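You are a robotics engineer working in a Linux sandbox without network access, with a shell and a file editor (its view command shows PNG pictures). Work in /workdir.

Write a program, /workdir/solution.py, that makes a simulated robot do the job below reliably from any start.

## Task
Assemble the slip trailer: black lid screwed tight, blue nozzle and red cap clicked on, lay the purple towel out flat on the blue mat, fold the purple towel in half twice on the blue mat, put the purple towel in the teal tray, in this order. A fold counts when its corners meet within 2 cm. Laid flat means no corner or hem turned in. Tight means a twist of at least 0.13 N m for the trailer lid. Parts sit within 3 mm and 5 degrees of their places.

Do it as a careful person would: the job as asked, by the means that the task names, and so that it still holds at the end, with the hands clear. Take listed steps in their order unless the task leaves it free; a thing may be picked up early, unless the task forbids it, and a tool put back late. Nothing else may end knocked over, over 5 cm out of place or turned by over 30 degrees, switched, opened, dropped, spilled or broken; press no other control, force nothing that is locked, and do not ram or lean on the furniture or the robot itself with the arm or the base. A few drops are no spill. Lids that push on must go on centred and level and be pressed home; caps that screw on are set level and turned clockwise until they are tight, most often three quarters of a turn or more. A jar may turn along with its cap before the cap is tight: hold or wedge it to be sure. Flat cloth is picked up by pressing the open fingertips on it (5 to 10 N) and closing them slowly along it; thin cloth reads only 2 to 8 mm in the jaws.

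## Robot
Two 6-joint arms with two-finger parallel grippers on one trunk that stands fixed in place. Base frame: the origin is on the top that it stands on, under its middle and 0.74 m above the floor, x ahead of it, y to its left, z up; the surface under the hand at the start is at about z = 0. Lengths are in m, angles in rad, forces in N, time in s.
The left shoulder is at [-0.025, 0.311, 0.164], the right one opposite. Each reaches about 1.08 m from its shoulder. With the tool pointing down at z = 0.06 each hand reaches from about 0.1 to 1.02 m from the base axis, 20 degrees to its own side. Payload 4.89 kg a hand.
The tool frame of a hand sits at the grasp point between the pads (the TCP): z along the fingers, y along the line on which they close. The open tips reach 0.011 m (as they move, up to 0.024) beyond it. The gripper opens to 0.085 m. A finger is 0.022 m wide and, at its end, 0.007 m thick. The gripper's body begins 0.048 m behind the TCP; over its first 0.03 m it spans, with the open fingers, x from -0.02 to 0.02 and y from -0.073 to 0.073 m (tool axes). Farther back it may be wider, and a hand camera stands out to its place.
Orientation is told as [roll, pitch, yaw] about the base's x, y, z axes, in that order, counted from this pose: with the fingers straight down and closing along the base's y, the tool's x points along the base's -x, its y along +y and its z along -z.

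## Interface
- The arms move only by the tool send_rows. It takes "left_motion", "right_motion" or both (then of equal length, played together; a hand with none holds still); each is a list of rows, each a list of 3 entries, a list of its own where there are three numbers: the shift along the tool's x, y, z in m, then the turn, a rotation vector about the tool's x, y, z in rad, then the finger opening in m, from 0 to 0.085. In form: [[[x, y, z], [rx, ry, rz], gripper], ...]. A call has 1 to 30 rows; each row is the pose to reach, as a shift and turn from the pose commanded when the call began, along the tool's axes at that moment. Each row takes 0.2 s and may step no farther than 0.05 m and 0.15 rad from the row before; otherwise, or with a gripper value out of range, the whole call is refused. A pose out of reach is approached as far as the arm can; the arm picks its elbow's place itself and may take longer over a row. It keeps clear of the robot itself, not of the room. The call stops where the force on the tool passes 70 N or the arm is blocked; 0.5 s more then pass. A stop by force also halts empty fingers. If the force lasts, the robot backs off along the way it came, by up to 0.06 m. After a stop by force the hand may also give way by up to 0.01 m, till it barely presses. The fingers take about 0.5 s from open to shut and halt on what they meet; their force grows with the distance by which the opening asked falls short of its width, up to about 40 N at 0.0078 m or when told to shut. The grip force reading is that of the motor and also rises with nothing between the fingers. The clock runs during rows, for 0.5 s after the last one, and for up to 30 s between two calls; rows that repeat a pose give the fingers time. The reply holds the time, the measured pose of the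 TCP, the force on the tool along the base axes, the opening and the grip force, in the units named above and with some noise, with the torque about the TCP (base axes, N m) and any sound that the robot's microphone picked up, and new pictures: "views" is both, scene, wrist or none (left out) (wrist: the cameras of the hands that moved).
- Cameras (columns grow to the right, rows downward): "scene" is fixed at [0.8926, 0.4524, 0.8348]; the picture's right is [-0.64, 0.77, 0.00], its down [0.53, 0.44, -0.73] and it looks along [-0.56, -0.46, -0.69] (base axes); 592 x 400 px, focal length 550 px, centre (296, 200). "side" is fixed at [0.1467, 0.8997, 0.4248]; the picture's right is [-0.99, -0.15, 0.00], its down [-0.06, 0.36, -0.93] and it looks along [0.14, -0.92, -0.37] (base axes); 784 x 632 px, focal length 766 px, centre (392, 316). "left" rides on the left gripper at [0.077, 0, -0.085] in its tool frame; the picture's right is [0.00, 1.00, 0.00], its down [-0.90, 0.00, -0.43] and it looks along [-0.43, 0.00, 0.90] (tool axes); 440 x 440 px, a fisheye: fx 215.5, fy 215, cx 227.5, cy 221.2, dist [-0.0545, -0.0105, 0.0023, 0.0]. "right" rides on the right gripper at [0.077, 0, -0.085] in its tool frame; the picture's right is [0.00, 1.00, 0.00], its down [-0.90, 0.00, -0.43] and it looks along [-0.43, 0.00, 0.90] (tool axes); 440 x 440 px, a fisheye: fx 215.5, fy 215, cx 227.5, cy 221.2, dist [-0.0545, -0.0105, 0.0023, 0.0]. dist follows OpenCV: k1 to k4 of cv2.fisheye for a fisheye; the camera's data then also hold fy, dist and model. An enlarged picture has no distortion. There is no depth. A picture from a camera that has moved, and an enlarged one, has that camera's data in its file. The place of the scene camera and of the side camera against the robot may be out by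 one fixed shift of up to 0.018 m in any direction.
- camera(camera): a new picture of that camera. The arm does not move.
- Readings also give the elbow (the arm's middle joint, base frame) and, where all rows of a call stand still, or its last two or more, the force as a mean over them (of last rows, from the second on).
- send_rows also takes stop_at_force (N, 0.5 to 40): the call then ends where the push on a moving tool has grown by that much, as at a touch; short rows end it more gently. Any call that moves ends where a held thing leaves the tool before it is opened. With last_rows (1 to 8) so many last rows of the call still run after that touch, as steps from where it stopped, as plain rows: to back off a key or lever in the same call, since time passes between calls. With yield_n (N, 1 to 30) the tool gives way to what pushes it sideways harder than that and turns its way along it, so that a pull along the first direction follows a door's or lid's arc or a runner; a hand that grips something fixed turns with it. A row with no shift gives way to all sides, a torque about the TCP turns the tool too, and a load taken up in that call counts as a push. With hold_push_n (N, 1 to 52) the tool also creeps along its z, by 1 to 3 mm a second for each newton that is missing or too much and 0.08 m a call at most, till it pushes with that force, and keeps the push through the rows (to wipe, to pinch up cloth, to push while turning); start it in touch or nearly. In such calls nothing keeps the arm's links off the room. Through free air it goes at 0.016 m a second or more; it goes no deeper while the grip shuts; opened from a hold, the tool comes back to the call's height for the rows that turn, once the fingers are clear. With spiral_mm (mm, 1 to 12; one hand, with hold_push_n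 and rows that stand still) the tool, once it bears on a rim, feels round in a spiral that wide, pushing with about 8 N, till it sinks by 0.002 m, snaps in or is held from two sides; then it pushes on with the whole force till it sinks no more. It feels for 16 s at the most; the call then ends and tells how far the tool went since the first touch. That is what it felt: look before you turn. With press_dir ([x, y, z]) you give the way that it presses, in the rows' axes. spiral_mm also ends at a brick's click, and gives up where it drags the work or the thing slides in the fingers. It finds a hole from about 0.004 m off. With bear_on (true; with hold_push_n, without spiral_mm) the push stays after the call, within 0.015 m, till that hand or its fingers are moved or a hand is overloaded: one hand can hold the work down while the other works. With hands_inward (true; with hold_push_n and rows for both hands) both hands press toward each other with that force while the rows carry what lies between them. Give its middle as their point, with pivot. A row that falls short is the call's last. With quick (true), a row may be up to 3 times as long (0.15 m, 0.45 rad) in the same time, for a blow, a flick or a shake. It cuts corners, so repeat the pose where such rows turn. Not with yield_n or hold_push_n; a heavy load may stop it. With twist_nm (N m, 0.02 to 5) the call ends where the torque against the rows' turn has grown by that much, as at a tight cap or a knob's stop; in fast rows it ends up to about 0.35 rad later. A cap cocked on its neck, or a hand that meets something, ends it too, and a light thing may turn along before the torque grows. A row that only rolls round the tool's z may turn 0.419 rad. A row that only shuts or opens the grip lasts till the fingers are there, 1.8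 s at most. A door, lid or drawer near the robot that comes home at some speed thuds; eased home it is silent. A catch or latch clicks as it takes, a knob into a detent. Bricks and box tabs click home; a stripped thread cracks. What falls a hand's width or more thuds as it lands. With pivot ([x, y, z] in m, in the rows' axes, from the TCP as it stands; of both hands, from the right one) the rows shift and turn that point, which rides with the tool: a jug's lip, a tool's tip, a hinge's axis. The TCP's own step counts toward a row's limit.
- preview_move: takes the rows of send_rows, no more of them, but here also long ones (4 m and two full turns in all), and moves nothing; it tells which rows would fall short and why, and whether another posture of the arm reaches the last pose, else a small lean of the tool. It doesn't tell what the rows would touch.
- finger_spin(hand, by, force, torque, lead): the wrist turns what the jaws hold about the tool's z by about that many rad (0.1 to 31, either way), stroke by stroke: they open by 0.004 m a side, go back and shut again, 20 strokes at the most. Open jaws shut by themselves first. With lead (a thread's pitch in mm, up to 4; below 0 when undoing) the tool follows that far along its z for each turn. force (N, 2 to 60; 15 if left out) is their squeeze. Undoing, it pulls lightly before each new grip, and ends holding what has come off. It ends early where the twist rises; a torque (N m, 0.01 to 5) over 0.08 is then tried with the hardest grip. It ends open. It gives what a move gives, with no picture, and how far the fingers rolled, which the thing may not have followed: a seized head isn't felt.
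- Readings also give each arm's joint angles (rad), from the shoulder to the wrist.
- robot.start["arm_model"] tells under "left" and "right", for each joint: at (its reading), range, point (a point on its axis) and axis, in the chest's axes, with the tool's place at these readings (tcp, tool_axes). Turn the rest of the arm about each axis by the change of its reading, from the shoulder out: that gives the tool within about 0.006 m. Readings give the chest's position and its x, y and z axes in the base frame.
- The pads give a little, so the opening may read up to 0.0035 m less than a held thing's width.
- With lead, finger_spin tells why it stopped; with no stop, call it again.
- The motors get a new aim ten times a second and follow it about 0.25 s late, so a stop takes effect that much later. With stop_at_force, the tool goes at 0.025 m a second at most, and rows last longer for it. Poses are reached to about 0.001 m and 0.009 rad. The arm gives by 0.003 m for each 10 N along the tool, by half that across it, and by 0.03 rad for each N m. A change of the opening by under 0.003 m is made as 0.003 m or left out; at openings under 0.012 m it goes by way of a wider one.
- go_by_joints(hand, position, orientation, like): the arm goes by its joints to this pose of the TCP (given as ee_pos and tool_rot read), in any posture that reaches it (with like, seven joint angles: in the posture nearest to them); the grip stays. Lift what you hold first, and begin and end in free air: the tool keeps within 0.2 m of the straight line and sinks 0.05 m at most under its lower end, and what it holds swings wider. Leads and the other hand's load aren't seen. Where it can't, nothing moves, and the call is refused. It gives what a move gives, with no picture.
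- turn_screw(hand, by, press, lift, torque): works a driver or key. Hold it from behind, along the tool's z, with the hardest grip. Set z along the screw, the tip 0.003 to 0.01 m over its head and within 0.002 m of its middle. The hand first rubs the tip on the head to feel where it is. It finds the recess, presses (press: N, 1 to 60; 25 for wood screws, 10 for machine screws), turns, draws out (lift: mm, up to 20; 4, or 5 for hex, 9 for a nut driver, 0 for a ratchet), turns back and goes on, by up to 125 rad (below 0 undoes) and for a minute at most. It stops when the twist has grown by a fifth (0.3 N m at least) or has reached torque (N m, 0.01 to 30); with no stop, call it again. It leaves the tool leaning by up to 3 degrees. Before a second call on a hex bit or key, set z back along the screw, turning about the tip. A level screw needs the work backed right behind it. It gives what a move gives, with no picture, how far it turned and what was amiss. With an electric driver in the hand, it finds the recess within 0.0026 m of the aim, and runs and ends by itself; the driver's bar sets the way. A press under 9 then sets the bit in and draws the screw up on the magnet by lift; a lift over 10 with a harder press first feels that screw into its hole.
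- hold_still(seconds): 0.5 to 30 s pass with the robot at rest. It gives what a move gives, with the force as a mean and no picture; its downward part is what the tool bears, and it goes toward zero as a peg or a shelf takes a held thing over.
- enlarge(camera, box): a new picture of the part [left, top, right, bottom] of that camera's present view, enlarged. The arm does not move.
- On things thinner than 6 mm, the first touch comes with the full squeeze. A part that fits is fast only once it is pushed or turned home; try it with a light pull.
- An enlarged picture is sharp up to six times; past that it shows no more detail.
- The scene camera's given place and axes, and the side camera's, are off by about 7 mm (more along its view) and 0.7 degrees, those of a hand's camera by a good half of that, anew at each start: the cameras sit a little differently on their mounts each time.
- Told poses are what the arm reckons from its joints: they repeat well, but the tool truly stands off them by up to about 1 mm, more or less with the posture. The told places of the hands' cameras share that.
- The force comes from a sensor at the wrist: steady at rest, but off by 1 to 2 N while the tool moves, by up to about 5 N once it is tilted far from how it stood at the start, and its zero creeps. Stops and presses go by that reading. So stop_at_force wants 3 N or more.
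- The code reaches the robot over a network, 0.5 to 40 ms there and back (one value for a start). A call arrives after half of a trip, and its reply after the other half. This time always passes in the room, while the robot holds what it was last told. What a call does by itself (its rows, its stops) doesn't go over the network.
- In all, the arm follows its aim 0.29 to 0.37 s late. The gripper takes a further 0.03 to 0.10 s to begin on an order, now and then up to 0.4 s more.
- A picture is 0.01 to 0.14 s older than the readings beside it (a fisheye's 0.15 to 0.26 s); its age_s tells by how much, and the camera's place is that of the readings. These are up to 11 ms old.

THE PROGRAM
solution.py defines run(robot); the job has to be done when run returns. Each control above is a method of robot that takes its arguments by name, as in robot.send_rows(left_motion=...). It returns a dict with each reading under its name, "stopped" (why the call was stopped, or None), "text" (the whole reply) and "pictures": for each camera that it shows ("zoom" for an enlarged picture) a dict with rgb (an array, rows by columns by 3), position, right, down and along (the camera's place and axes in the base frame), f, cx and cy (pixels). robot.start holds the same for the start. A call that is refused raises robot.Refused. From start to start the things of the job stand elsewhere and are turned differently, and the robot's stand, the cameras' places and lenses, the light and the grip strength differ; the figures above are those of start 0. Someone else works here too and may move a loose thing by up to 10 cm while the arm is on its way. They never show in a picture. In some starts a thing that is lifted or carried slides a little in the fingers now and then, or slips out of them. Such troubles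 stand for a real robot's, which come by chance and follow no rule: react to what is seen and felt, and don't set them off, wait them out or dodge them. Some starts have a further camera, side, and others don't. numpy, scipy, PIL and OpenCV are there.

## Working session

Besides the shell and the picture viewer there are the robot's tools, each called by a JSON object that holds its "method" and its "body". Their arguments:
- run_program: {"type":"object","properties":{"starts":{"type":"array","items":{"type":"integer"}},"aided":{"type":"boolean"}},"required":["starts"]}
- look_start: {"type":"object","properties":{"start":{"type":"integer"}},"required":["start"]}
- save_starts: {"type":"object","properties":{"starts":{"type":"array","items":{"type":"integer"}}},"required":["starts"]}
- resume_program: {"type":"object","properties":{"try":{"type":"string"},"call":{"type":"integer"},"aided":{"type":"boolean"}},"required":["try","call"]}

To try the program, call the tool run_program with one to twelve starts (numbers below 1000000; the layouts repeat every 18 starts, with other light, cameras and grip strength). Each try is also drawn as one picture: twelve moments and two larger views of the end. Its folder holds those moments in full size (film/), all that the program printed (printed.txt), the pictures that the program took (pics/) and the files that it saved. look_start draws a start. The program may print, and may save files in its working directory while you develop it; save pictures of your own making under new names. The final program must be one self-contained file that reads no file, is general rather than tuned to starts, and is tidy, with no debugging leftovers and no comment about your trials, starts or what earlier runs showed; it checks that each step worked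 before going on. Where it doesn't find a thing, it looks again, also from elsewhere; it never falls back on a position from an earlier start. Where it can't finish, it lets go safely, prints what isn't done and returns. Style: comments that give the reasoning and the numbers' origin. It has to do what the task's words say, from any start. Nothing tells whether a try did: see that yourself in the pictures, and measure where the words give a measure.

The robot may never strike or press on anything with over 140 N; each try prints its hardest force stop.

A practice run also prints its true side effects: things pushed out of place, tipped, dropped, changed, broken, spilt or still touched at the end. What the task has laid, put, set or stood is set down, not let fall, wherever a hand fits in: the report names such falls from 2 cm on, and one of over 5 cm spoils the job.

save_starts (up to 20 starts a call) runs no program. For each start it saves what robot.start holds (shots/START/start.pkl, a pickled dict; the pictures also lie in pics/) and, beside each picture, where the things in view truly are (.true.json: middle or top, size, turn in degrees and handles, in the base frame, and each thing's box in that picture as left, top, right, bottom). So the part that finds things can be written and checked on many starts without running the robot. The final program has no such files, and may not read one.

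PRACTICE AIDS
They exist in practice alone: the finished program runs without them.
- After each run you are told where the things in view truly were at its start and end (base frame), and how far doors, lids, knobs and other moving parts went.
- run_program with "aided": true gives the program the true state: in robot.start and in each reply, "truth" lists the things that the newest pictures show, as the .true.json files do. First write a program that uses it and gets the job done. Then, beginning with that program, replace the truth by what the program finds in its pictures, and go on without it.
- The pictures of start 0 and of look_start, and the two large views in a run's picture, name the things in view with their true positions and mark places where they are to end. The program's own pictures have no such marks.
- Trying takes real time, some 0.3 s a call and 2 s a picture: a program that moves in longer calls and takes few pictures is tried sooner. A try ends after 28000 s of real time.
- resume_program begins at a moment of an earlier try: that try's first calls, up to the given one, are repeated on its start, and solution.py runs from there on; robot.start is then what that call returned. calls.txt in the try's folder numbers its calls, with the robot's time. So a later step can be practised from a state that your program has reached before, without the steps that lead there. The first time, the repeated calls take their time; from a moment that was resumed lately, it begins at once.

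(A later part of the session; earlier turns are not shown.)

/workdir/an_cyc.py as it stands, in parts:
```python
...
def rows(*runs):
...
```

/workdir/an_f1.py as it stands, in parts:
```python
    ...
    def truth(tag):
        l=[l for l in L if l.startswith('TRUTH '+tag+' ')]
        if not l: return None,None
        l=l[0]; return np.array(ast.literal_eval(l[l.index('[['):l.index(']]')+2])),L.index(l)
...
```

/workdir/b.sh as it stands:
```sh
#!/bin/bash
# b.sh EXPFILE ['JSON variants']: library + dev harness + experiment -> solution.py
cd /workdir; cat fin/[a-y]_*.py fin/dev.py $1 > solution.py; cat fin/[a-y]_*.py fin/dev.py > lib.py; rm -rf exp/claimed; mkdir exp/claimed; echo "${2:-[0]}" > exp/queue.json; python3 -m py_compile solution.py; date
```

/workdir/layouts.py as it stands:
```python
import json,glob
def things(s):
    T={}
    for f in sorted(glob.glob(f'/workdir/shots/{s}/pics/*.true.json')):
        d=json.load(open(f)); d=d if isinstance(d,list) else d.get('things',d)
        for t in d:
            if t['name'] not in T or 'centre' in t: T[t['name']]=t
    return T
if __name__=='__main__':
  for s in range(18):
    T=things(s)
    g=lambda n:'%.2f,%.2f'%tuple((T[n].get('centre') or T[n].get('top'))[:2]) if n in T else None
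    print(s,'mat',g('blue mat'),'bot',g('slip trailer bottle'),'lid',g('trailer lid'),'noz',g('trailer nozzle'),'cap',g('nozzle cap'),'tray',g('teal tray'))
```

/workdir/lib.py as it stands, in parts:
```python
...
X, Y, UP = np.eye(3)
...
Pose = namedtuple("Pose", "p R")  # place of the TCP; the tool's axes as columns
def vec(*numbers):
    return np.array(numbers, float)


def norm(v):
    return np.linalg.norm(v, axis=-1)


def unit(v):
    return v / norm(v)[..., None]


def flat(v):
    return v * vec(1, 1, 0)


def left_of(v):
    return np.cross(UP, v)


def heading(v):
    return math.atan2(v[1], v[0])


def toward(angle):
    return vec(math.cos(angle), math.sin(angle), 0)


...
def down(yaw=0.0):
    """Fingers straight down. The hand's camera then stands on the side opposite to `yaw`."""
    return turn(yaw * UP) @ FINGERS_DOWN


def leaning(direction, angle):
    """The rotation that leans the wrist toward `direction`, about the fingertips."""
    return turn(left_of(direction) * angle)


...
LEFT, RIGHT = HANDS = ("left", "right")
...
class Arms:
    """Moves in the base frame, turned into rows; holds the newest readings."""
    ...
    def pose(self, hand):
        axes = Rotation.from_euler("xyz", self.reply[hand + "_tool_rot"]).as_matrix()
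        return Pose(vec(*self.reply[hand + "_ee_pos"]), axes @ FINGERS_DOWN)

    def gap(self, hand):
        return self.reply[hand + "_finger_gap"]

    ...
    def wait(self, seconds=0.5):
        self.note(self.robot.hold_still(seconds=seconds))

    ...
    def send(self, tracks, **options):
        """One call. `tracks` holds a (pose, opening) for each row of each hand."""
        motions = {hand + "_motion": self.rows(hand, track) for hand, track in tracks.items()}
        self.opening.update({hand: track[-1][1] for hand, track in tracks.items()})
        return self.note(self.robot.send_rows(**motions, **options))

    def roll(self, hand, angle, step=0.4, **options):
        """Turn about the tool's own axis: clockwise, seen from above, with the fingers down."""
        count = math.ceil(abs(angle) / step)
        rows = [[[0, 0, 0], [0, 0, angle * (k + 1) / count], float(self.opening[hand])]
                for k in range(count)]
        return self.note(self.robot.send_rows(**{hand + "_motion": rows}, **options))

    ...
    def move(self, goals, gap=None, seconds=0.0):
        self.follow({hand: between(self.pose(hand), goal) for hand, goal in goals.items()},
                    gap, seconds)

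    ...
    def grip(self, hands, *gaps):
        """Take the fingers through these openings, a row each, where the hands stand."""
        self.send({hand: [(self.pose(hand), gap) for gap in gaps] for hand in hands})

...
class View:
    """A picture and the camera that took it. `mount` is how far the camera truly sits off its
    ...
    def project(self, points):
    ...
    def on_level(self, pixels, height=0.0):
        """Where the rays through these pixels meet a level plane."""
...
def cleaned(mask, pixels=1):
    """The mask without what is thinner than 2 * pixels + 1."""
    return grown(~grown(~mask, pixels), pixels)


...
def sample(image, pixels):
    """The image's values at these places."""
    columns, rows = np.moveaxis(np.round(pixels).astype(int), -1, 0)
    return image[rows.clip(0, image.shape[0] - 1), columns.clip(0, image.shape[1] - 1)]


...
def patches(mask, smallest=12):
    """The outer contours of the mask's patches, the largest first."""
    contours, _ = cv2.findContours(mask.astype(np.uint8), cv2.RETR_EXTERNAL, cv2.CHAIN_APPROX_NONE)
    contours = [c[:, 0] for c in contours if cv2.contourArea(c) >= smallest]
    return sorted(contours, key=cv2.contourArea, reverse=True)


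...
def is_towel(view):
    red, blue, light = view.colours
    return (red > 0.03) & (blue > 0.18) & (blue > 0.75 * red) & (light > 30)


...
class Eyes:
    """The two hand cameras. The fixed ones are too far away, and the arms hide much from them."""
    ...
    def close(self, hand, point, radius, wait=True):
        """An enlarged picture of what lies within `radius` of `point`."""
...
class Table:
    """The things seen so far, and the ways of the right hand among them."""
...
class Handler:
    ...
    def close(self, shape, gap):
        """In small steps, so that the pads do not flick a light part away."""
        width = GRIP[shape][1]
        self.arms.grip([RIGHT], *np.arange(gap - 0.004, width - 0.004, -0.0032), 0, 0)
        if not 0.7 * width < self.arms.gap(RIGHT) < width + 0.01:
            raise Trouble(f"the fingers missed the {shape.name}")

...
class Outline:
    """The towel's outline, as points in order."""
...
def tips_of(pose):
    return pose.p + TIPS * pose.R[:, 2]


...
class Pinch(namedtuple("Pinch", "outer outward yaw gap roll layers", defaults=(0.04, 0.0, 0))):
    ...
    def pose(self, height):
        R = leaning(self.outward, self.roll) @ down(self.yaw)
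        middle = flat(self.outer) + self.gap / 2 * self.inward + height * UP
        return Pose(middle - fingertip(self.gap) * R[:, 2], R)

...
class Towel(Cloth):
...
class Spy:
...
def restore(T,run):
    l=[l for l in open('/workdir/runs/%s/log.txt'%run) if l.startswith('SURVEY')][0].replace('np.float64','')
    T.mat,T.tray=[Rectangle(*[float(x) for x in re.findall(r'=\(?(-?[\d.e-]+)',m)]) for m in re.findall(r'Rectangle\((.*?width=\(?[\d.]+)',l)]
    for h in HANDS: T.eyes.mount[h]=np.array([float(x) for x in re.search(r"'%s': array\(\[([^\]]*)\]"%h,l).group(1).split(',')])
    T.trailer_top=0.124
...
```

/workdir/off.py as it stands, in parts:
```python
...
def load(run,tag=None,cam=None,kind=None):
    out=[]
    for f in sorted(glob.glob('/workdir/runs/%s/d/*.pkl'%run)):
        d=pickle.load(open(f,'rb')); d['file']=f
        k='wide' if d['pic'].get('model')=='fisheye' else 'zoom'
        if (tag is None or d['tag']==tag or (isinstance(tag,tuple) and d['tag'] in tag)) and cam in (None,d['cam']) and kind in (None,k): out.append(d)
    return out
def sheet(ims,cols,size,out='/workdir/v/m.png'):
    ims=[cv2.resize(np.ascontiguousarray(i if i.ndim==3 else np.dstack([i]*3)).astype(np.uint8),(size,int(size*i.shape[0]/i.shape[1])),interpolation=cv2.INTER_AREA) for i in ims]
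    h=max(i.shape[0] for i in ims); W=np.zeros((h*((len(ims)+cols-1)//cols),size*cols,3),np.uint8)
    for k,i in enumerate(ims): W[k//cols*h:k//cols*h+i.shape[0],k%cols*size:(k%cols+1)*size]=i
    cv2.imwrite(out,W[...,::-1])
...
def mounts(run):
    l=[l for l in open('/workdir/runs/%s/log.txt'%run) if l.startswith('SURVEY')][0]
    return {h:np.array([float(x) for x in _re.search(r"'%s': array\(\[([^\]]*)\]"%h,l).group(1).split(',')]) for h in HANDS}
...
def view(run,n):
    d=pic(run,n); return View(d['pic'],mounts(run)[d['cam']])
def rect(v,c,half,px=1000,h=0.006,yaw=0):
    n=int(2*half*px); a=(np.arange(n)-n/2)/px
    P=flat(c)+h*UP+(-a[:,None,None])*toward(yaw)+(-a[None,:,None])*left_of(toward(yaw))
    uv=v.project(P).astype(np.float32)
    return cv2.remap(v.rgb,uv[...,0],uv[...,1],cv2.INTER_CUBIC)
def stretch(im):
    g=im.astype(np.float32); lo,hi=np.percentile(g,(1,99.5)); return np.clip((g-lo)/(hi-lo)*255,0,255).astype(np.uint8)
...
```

```bash
cd /workdir && cat > exp/h1.py <<'E'
V={}
def run(robot):
    r=Spy(robot); a=Arms(r); e=Eyes(a); T=Table(a,e); W=Towel(T); restore(T,'070_start65')
    def st(tag):
        r.tag=tag; e.close(RIGHT,a.pose(RIGHT).p,0.04); C=np.array(r.truth['purple towel']['own_corners']); P=a.pose(RIGHT); print(tag,(1e3*P.R.T@(C[0]-P.p)).round().tolist(),P.p.round(3),a.gap(LEFT))
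        return norm(C[0]-P.p)>0.06
    L=tips_of(a.pose(LEFT)); u=unit(vec(0,-1,0.7))
    p=Pose(L+0.46*u,leaning(-Y,0.96)@down(-math.pi/2)); a.move({RIGHT:p},0.06,2)
    for d in np.arange(0.5,0.62,0.008):
        s=a.send({RIGHT:[(Pose(L+d*u,p.R),0.06)]*2}); F=norm(vec(*a.reply['right_contact_force'])); print(round(d,3),s,round(F),end=' | ')
        if F>55 or s: break
    if st('pulled'): return
    for k in range(2):
        a.wait(5); print('F',a.reply['right_contact_force'])
    for ang in (1.2,-2.4,1.2):
        print(a.roll(RIGHT,ang,0.3),a.reply['right_contact_force'])
    if st('rolled'): return
    a.grip([RIGHT],0,0,0,0); print(a.gap(RIGHT)); a.grip([RIGHT],0.06,0.06,0.06)
    if st('squeezed'): return
    a.move({RIGHT:Pose(L+0.46*u,a.pose(RIGHT).R)},0.06,2)
E
./b.sh exp/h1.py
```

```text
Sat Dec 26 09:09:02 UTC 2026
```

{"method": "resume_program", "body": {"try": "070_start65", "call": 59, "aided": true}}

```text
start 65: the program ran to its end; ended at 157 s after 30 calls; force stops 0; side effects: club towel is still touched; picture: runs/074_start65/film.png
truly, at the start (base frame, m): slip trailer bottle middle [0.305, -0.176, 0.042], turned -87.0 degrees; trailer lid middle [0.515, -0.187, 0.013], turned -126.0 degrees; trailer nozzle middle [0.213, -0.283, 0.007], turned -98.0 degrees; nozzle cap middle [0.462, -0.167, 0.008], turned 176.0 degrees; purple towel middle [0.3, 0.172, 0.021], its own corners [[0.219, 0.154, 0.003], [0.323, 0.248, 0.004], [0.432, 0.155, 0.003], [0.239, 0.074, 0.003]], 29% lying open; blue mat top [0.42, 0.125, 0.0], turned -90.0 degrees; teal tray top [0.499, -0.397, 0.004], turned -87.0 degrees; teal tray middle [0.499, -0.397, 0.02], turned 3.0 degrees
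truly, at the end (base frame, m): slip trailer bottle middle [0.305, -0.176, 0.042], turned -87.0 degrees; trailer lid middle [0.515, -0.187, 0.013], turned -126.0 degrees; trailer nozzle middle [0.213, -0.283, 0.007], turned -98.0 degrees; nozzle cap middle [0.462, -0.164, 0.007], turned 86.0 degrees; purple towel middle [0.375, -0.089, 0.071], its own corners [[0.375, -0.034, 0.282], [0.325, -0.209, 0.03], [0.301, -0.136, 0.004], [0.439, -0.012, 0.025]], 23% lying open; blue mat top [0.42, 0.125, 0.0], turned -90.0 degrees; teal tray top [0.499, -0.397, 0.004], turned -87.0 degrees; folded orange t-shirt middle [0.35, 0.542, 0.01], turned -91.0 degrees; folded orange t-shirt middle [0.351, 0.55, 0.031], turned -89.0 degrees; shirt basket middle [0.65, 0.57, 0.03], turned -90.0 degrees; orange t-shirt middle [0.655, 0.575, 0.036], its own corners (two of the hem, then the upper outer ends) [[0.585, 0.573, 0.006], [0.647, 0.574, 0.006], [0.685, 0.479, 0.005], [0.598, 0.655, 0.009]], the middle of its top edge [0.74, 0.577, 0.007], 19% lying open
0.5 None 7 | 0.508 None 9 | 0.516 None 10 | 0.524 None 13 | 0.532 None 16 | 0.54 None 19 | 0.548 None 24 | 0.556 None 28 | 0.564 None 33 | 0.572 None 40 | 0.58 None 46 | 0.588 None 52 | 0.596 None 45 | 0.604 None 49 | 0.612 stopped in row 2 (left hand): the held thing left the tool; the commanded pose is now the measured one 3 | pulled [-11.0, 25.0, -8.0] [ 0.353 -0.165  0.372] 0.0
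F [0.9, 1.0, -2.6]
F [1.3, 0.5, -2.8]
None [1.6, 0.2, -3.0]
None [1.3, 0.7, -2.8]
None [1.1, 0.8, -2.6]
rolled [1.0, 20.0, -5.0] [ 0.353 -0.165  0.372] 0.0
0.0076
squeezed [4.0, 27.0, -6.0] [ 0.353 -0.165  0.372] 0.0
```

```bash
cd /workdir
python3 -c "
from off import *
ims=[]
for s in (62,68,73): ims+=[stretch(d['pic']['rgb']) for d in load('070_start%d'%s,tag='f2c',kind='zoom')]
sheet(ims,4,380)"
```

```text
(no output)
```

View /workdir/v/m.png

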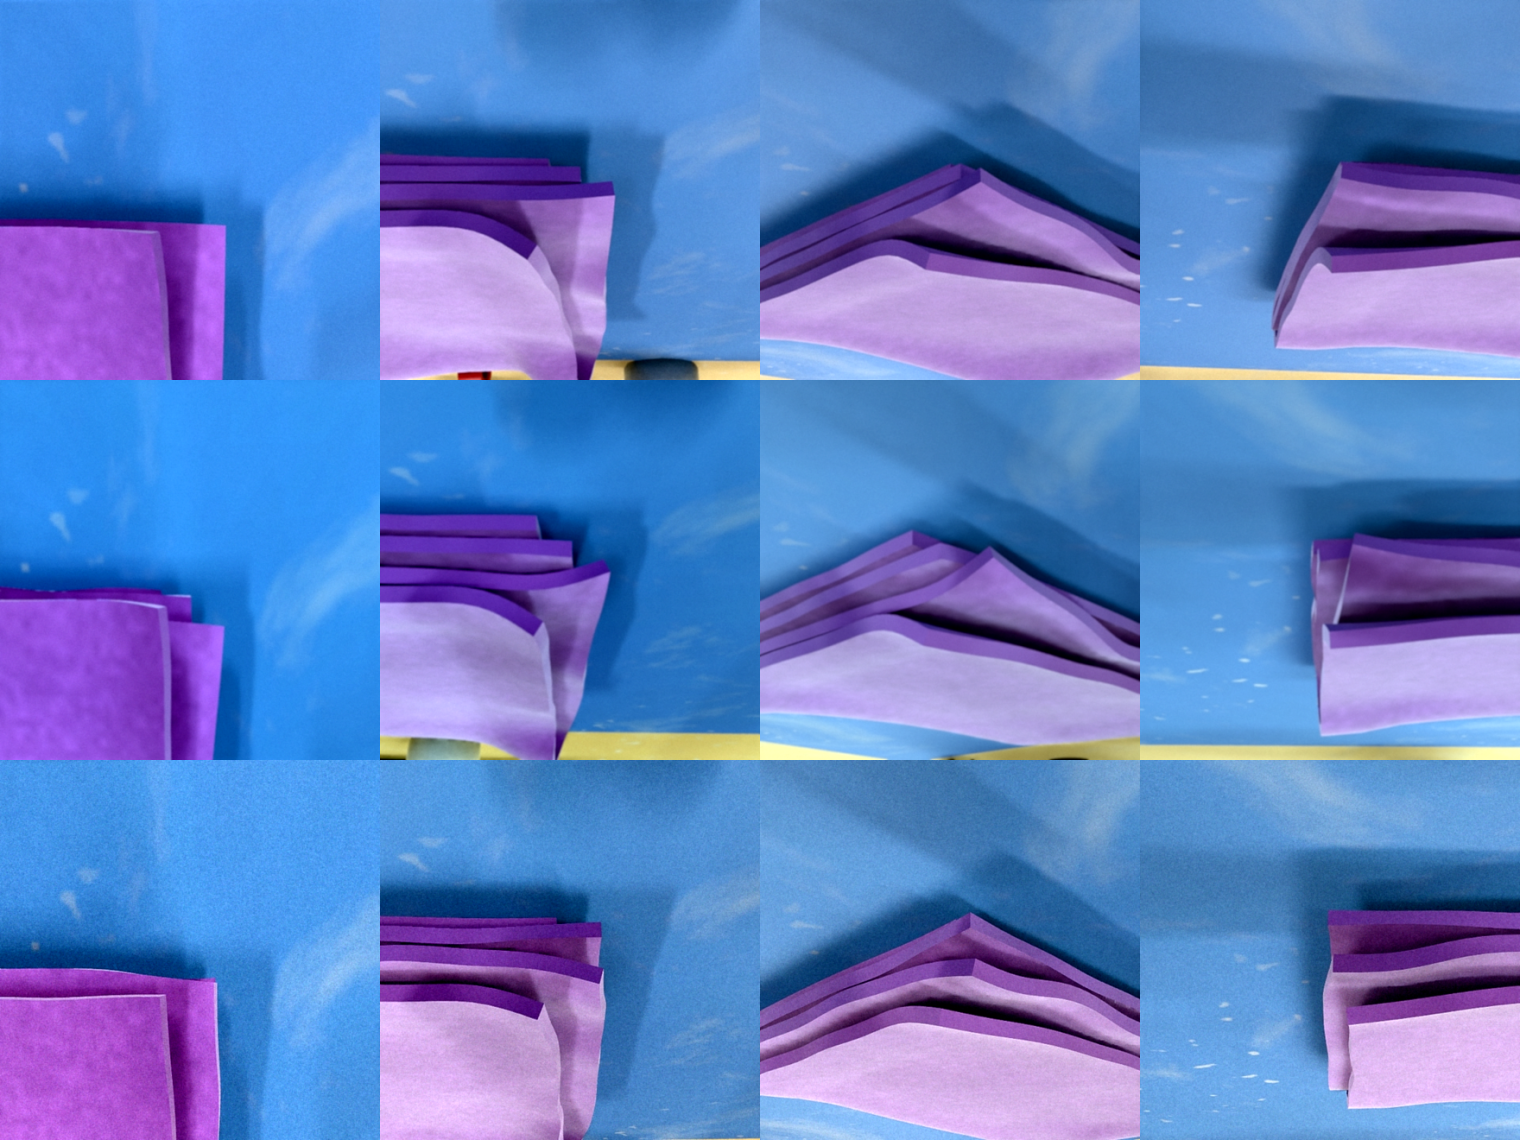

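```bash
cd /workdir && cat > /tmp/m1.py <<'E'
from off import *
from an_cyc import rows
ims=[]
for R in rows('070'):
    for tag,key in (('f2c','f2'),('trc','tray')):
        ds=load(R['run'],tag=tag,kind='zoom')
        if not ds: continue
        d=ds[0]; v=View(d['pic'],mounts(R['run'])[d['cam']]); C=np.array(R[key]['C']); yaw=R['yaw'] if key=='tray' else 0
        im=stretch(rect(v,C[0],0.04,3000,C[0,2]+0.003,yaw)).copy()
        for k,col in enumerate(((255,255,0),(0,255,0),(0,255,255),(255,0,0))):
            p=v.on_level(v.project(C[k]+0.003*UP),C[0,2]+0.003)-C[0]; cv2.circle(im,(int(120-3000*p@left_of(toward(yaw))),int(120-3000*p@toward(yaw))),2,col,-1)
        cv2.putText(im,'%d %s z%d'%(R['start'],key,1e3*C[0,2]),(3,14),0,0.5,(255,255,255)); ims.append(im)
sheet(ims,6,240)
E
python3 /tmp/m1.py
```

```text
(no output)
```

View /workdir/v/m.png

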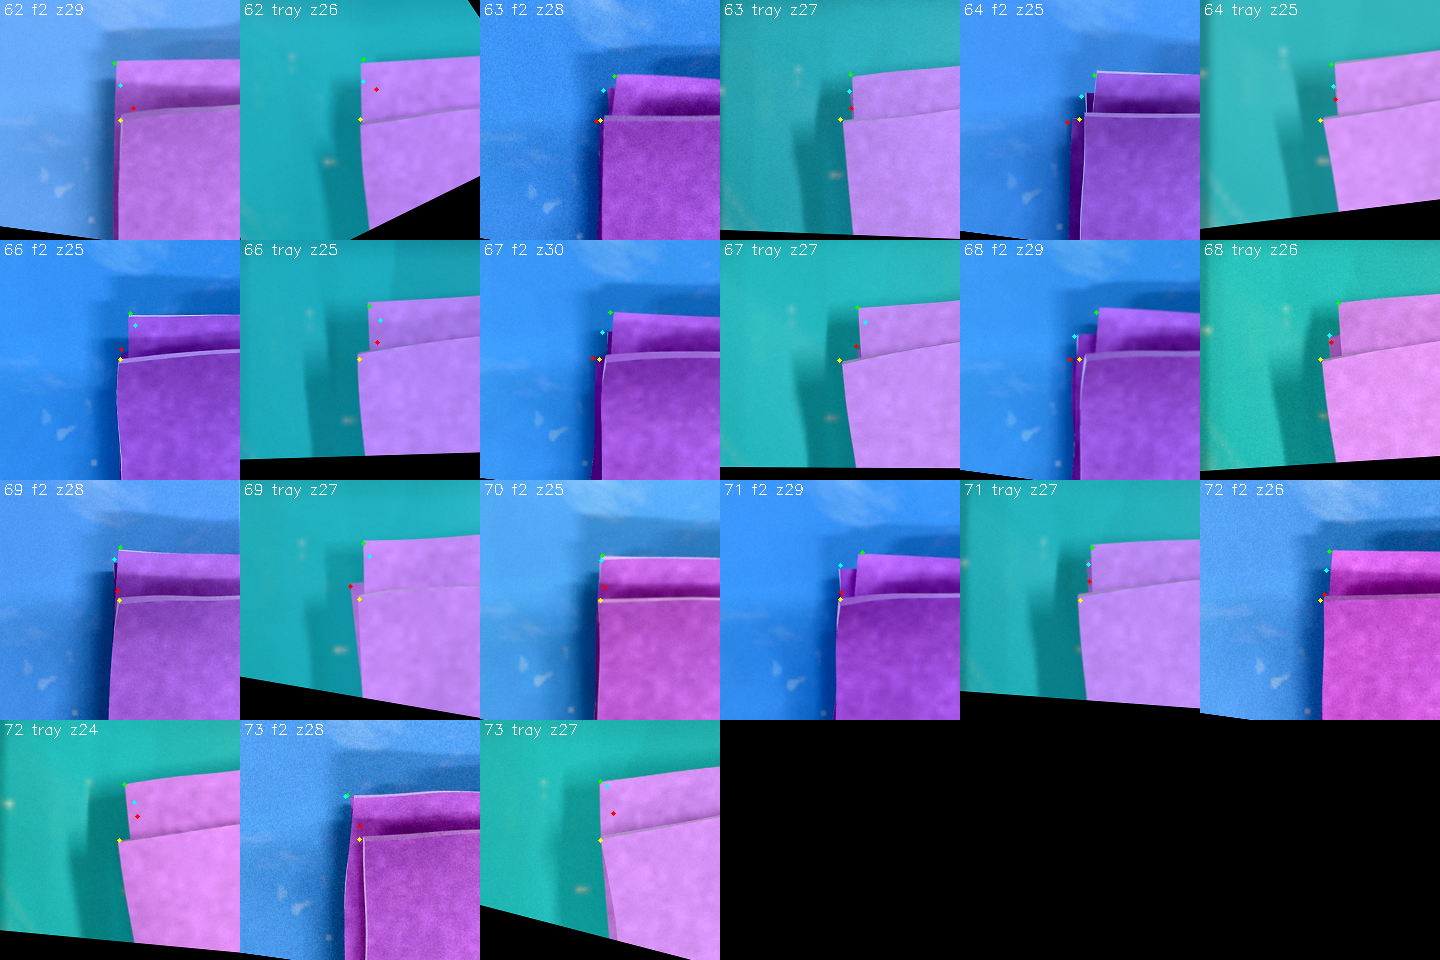

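```bash
cd /workdir && cat > /tmp/m2.py <<'E'
from off import *
from an_cyc import rows
def stagger(view,corner,ahead,height):
    back,inward=np.meshgrid(np.arange(-0.015,0.06,0.0005),np.arange(0.006,0.02,0.0005))
    pixels=view.project(flat(corner)+height*UP-back[...,None]*ahead-inward[...,None]*left_of(ahead))
    green=np.log(cv2.GaussianBlur(view.rgb[...,1].astype(np.float32),(0,0),1.5)+10)
    first=sample(cleaned(is_towel(view),2),pixels).argmax(axis=1).clip(0,60)
    prof=np.mean([row[k:k+84] for row,k in zip(sample(green,pixels),first)],axis=0)
    rise=prof[3:]-prof[:-3]; rise[:6]=0
    k=np.argmax(rise); o=rise.copy(); o[max(0,k-5):k+6]=0
    return 0.5*(k+1.5),rise[k],o.max()
for R in rows('070'):
    for tag,key in (('f2c','f2'),('trc','tray')):
        ds=load(R['run'],tag=tag,kind='zoom')
        if not ds: continue
        d=ds[0]; v=View(d['pic'],mounts(R['run'])[d['cam']]); C=np.array(R[key]['C']); yaw=R['yaw'] if key=='tray' else 0
        oc=np.array(R[key]['o']['c']); c=vec(*oc[2 if key=='f2' else 3],0); ahead=unit(c-vec(*oc[1 if key=='f2' else 0],0))
        o=Outline(v.on_level(patches(cleaned(is_towel(v),2),3000)[0],0.024)); near=o.points[norm(o.points-c)<0.035]; c2=sum(a*(near@a).max() for a in (ahead,left_of(ahead)))
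        s=stagger(v,c2,ahead,0.024); t=1e3*(C[1]-C[0])
        print(R['start'],key,'est %.1f rise %.2f next %.2f'%s,'true %.1f  lat %.1f'%(t@ahead,t@left_of(ahead)),'err %.1f'%(s[0]-t@ahead),round(math.degrees(heading(ahead)-yaw)))
E
python3 /tmp/m2.py
```

```text
62 f2 est 16.8 rise 0.36 next 0.02 true 20.0  lat 1.9 err -3.3 0
62 tray est 31.2 rise 0.01 next 0.01 true -2.7  lat -20.4 err 34.0 94
63 f2 est 13.8 rise 0.29 next 0.02 true 15.1  lat -4.6 err -1.4 -1
63 tray est 3.8 rise 0.01 next 0.01 true -4.9  lat -15.5 err 8.7 95
64 f2 est 13.8 rise 0.56 next 0.03 true 15.2  lat -4.4 err -1.4 -2
64 tray est 33.2 rise 0.01 next 0.01 true -6.0  lat -18.0 err 39.3 97
66 f2 est 12.8 rise 0.48 next 0.03 true 15.9  lat -4.5 err -3.1 2
66 tray est 9.2 rise 0.01 next 0.01 true -4.5  lat -17.9 err 13.8 93
67 f2 est 13.2 rise 0.26 next 0.03 true 17.1  lat -3.7 err -3.8 -1
67 tray est 3.8 rise 0.01 next 0.01 true -8.0  lat -17.2 err 11.8 96
68 f2 est 14.8 rise 0.19 next 0.06 true 17.1  lat -5.6 err -2.4 -1
68 tray est 3.8 rise 0.03 next 0.02 true -8.9  lat -18.6 err 12.6 96
69 f2 est 14.8 rise 0.56 next 0.04 true 18.0  lat 0.7 err -3.2 -2
69 tray est 4.2 rise 0.04 next 0.02 true -2.5  lat -18.9 err 6.7 93
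70 f2 est 13.2 rise 0.71 next 0.03 true 15.0  lat -0.8 err -1.8 -1
71 f2 est 13.8 rise 0.25 next 0.03 true 17.2  lat -7.5 err -3.5 -2
71 tray est 10.2 rise 0.01 next 0.01 true -5.4  lat -17.4 err 15.6 94
72 f2 est 14.8 rise 0.51 next 0.02 true 17.0  lat -2.9 err -2.3 0
72 tray est 32.2 rise 0.02 next 0.02 true -3.9  lat -18.6 err 36.2 96
73 f2 est 13.8 rise 0.61 next 0.03 true 15.0  lat 4.1 err -1.2 0
73 tray est 32.8 rise 0.02 next 0.01 true -1.7  lat -19.6 err 34.4 95
```

```bash
cd /workdir && sed -i "s/oc\[1 if key=='f2' else 0\]/oc[1 if key=='f2' else 2]/; s/0.006,0.02,0.0005/0.004,0.016,0.0005/" /tmp/m2.py && python3 /tmp/m2.py
```

```text
62 f2 est 17.2 rise 0.31 next 0.02 true 20.0  lat 1.9 err -2.8 0
62 tray est 19.8 rise 0.12 next 0.01 true 20.4  lat -3.1 err -0.6 5
63 f2 est 13.8 rise 0.22 next 0.03 true 15.1  lat -4.6 err -1.4 -1
63 tray est 14.8 rise 0.04 next 0.01 true 15.3  lat -5.6 err -0.5 7
64 f2 est 13.8 rise 0.42 next 0.11 true 15.2  lat -4.4 err -1.4 -2
64 tray est 17.8 rise 0.10 next 0.01 true 17.7  lat -6.8 err 0.0 9
66 f2 est 13.2 rise 0.45 next 0.02 true 15.9  lat -4.5 err -2.6 2
66 tray est 15.8 rise 0.13 next 0.02 true 17.6  lat -5.6 err -1.8 7
67 f2 est 13.8 rise 0.19 next 0.05 true 17.1  lat -3.7 err -3.3 -1
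67 tray est 16.8 rise 0.10 next 0.02 true 16.9  lat -8.7 err -0.1 9
68 f2 est 6.2 rise 0.13 next 0.11 true 17.1  lat -5.6 err -10.9 -1
68 tray est 6.8 rise 0.15 next 0.08 true 18.0  lat -10.1 err -11.2 10
69 f2 est 14.8 rise 0.46 next 0.04 true 18.0  lat 0.7 err -3.2 -2
69 tray est 16.8 rise 0.07 next 0.01 true 18.9  lat -2.8 err -2.1 4
70 f2 est 13.8 rise 0.66 next 0.02 true 15.0  lat -0.8 err -1.3 -1
71 f2 est 13.8 rise 0.19 next 0.04 true 17.2  lat -7.5 err -3.5 -2
71 tray est 15.8 rise 0.08 next 0.02 true 17.1  lat -6.3 err -1.4 7
72 f2 est 15.2 rise 0.43 next 0.02 true 17.0  lat -2.9 err -1.8 0
72 tray est 18.8 rise 0.20 next 0.02 true 18.4  lat -4.8 err 0.4 9
73 f2 est 13.8 rise 0.44 next 0.03 true 15.0  lat 4.1 err -1.2 0
73 tray est 17.8 rise 0.25 next 0.01 true 19.6  lat -1.9 err -1.8 5
```

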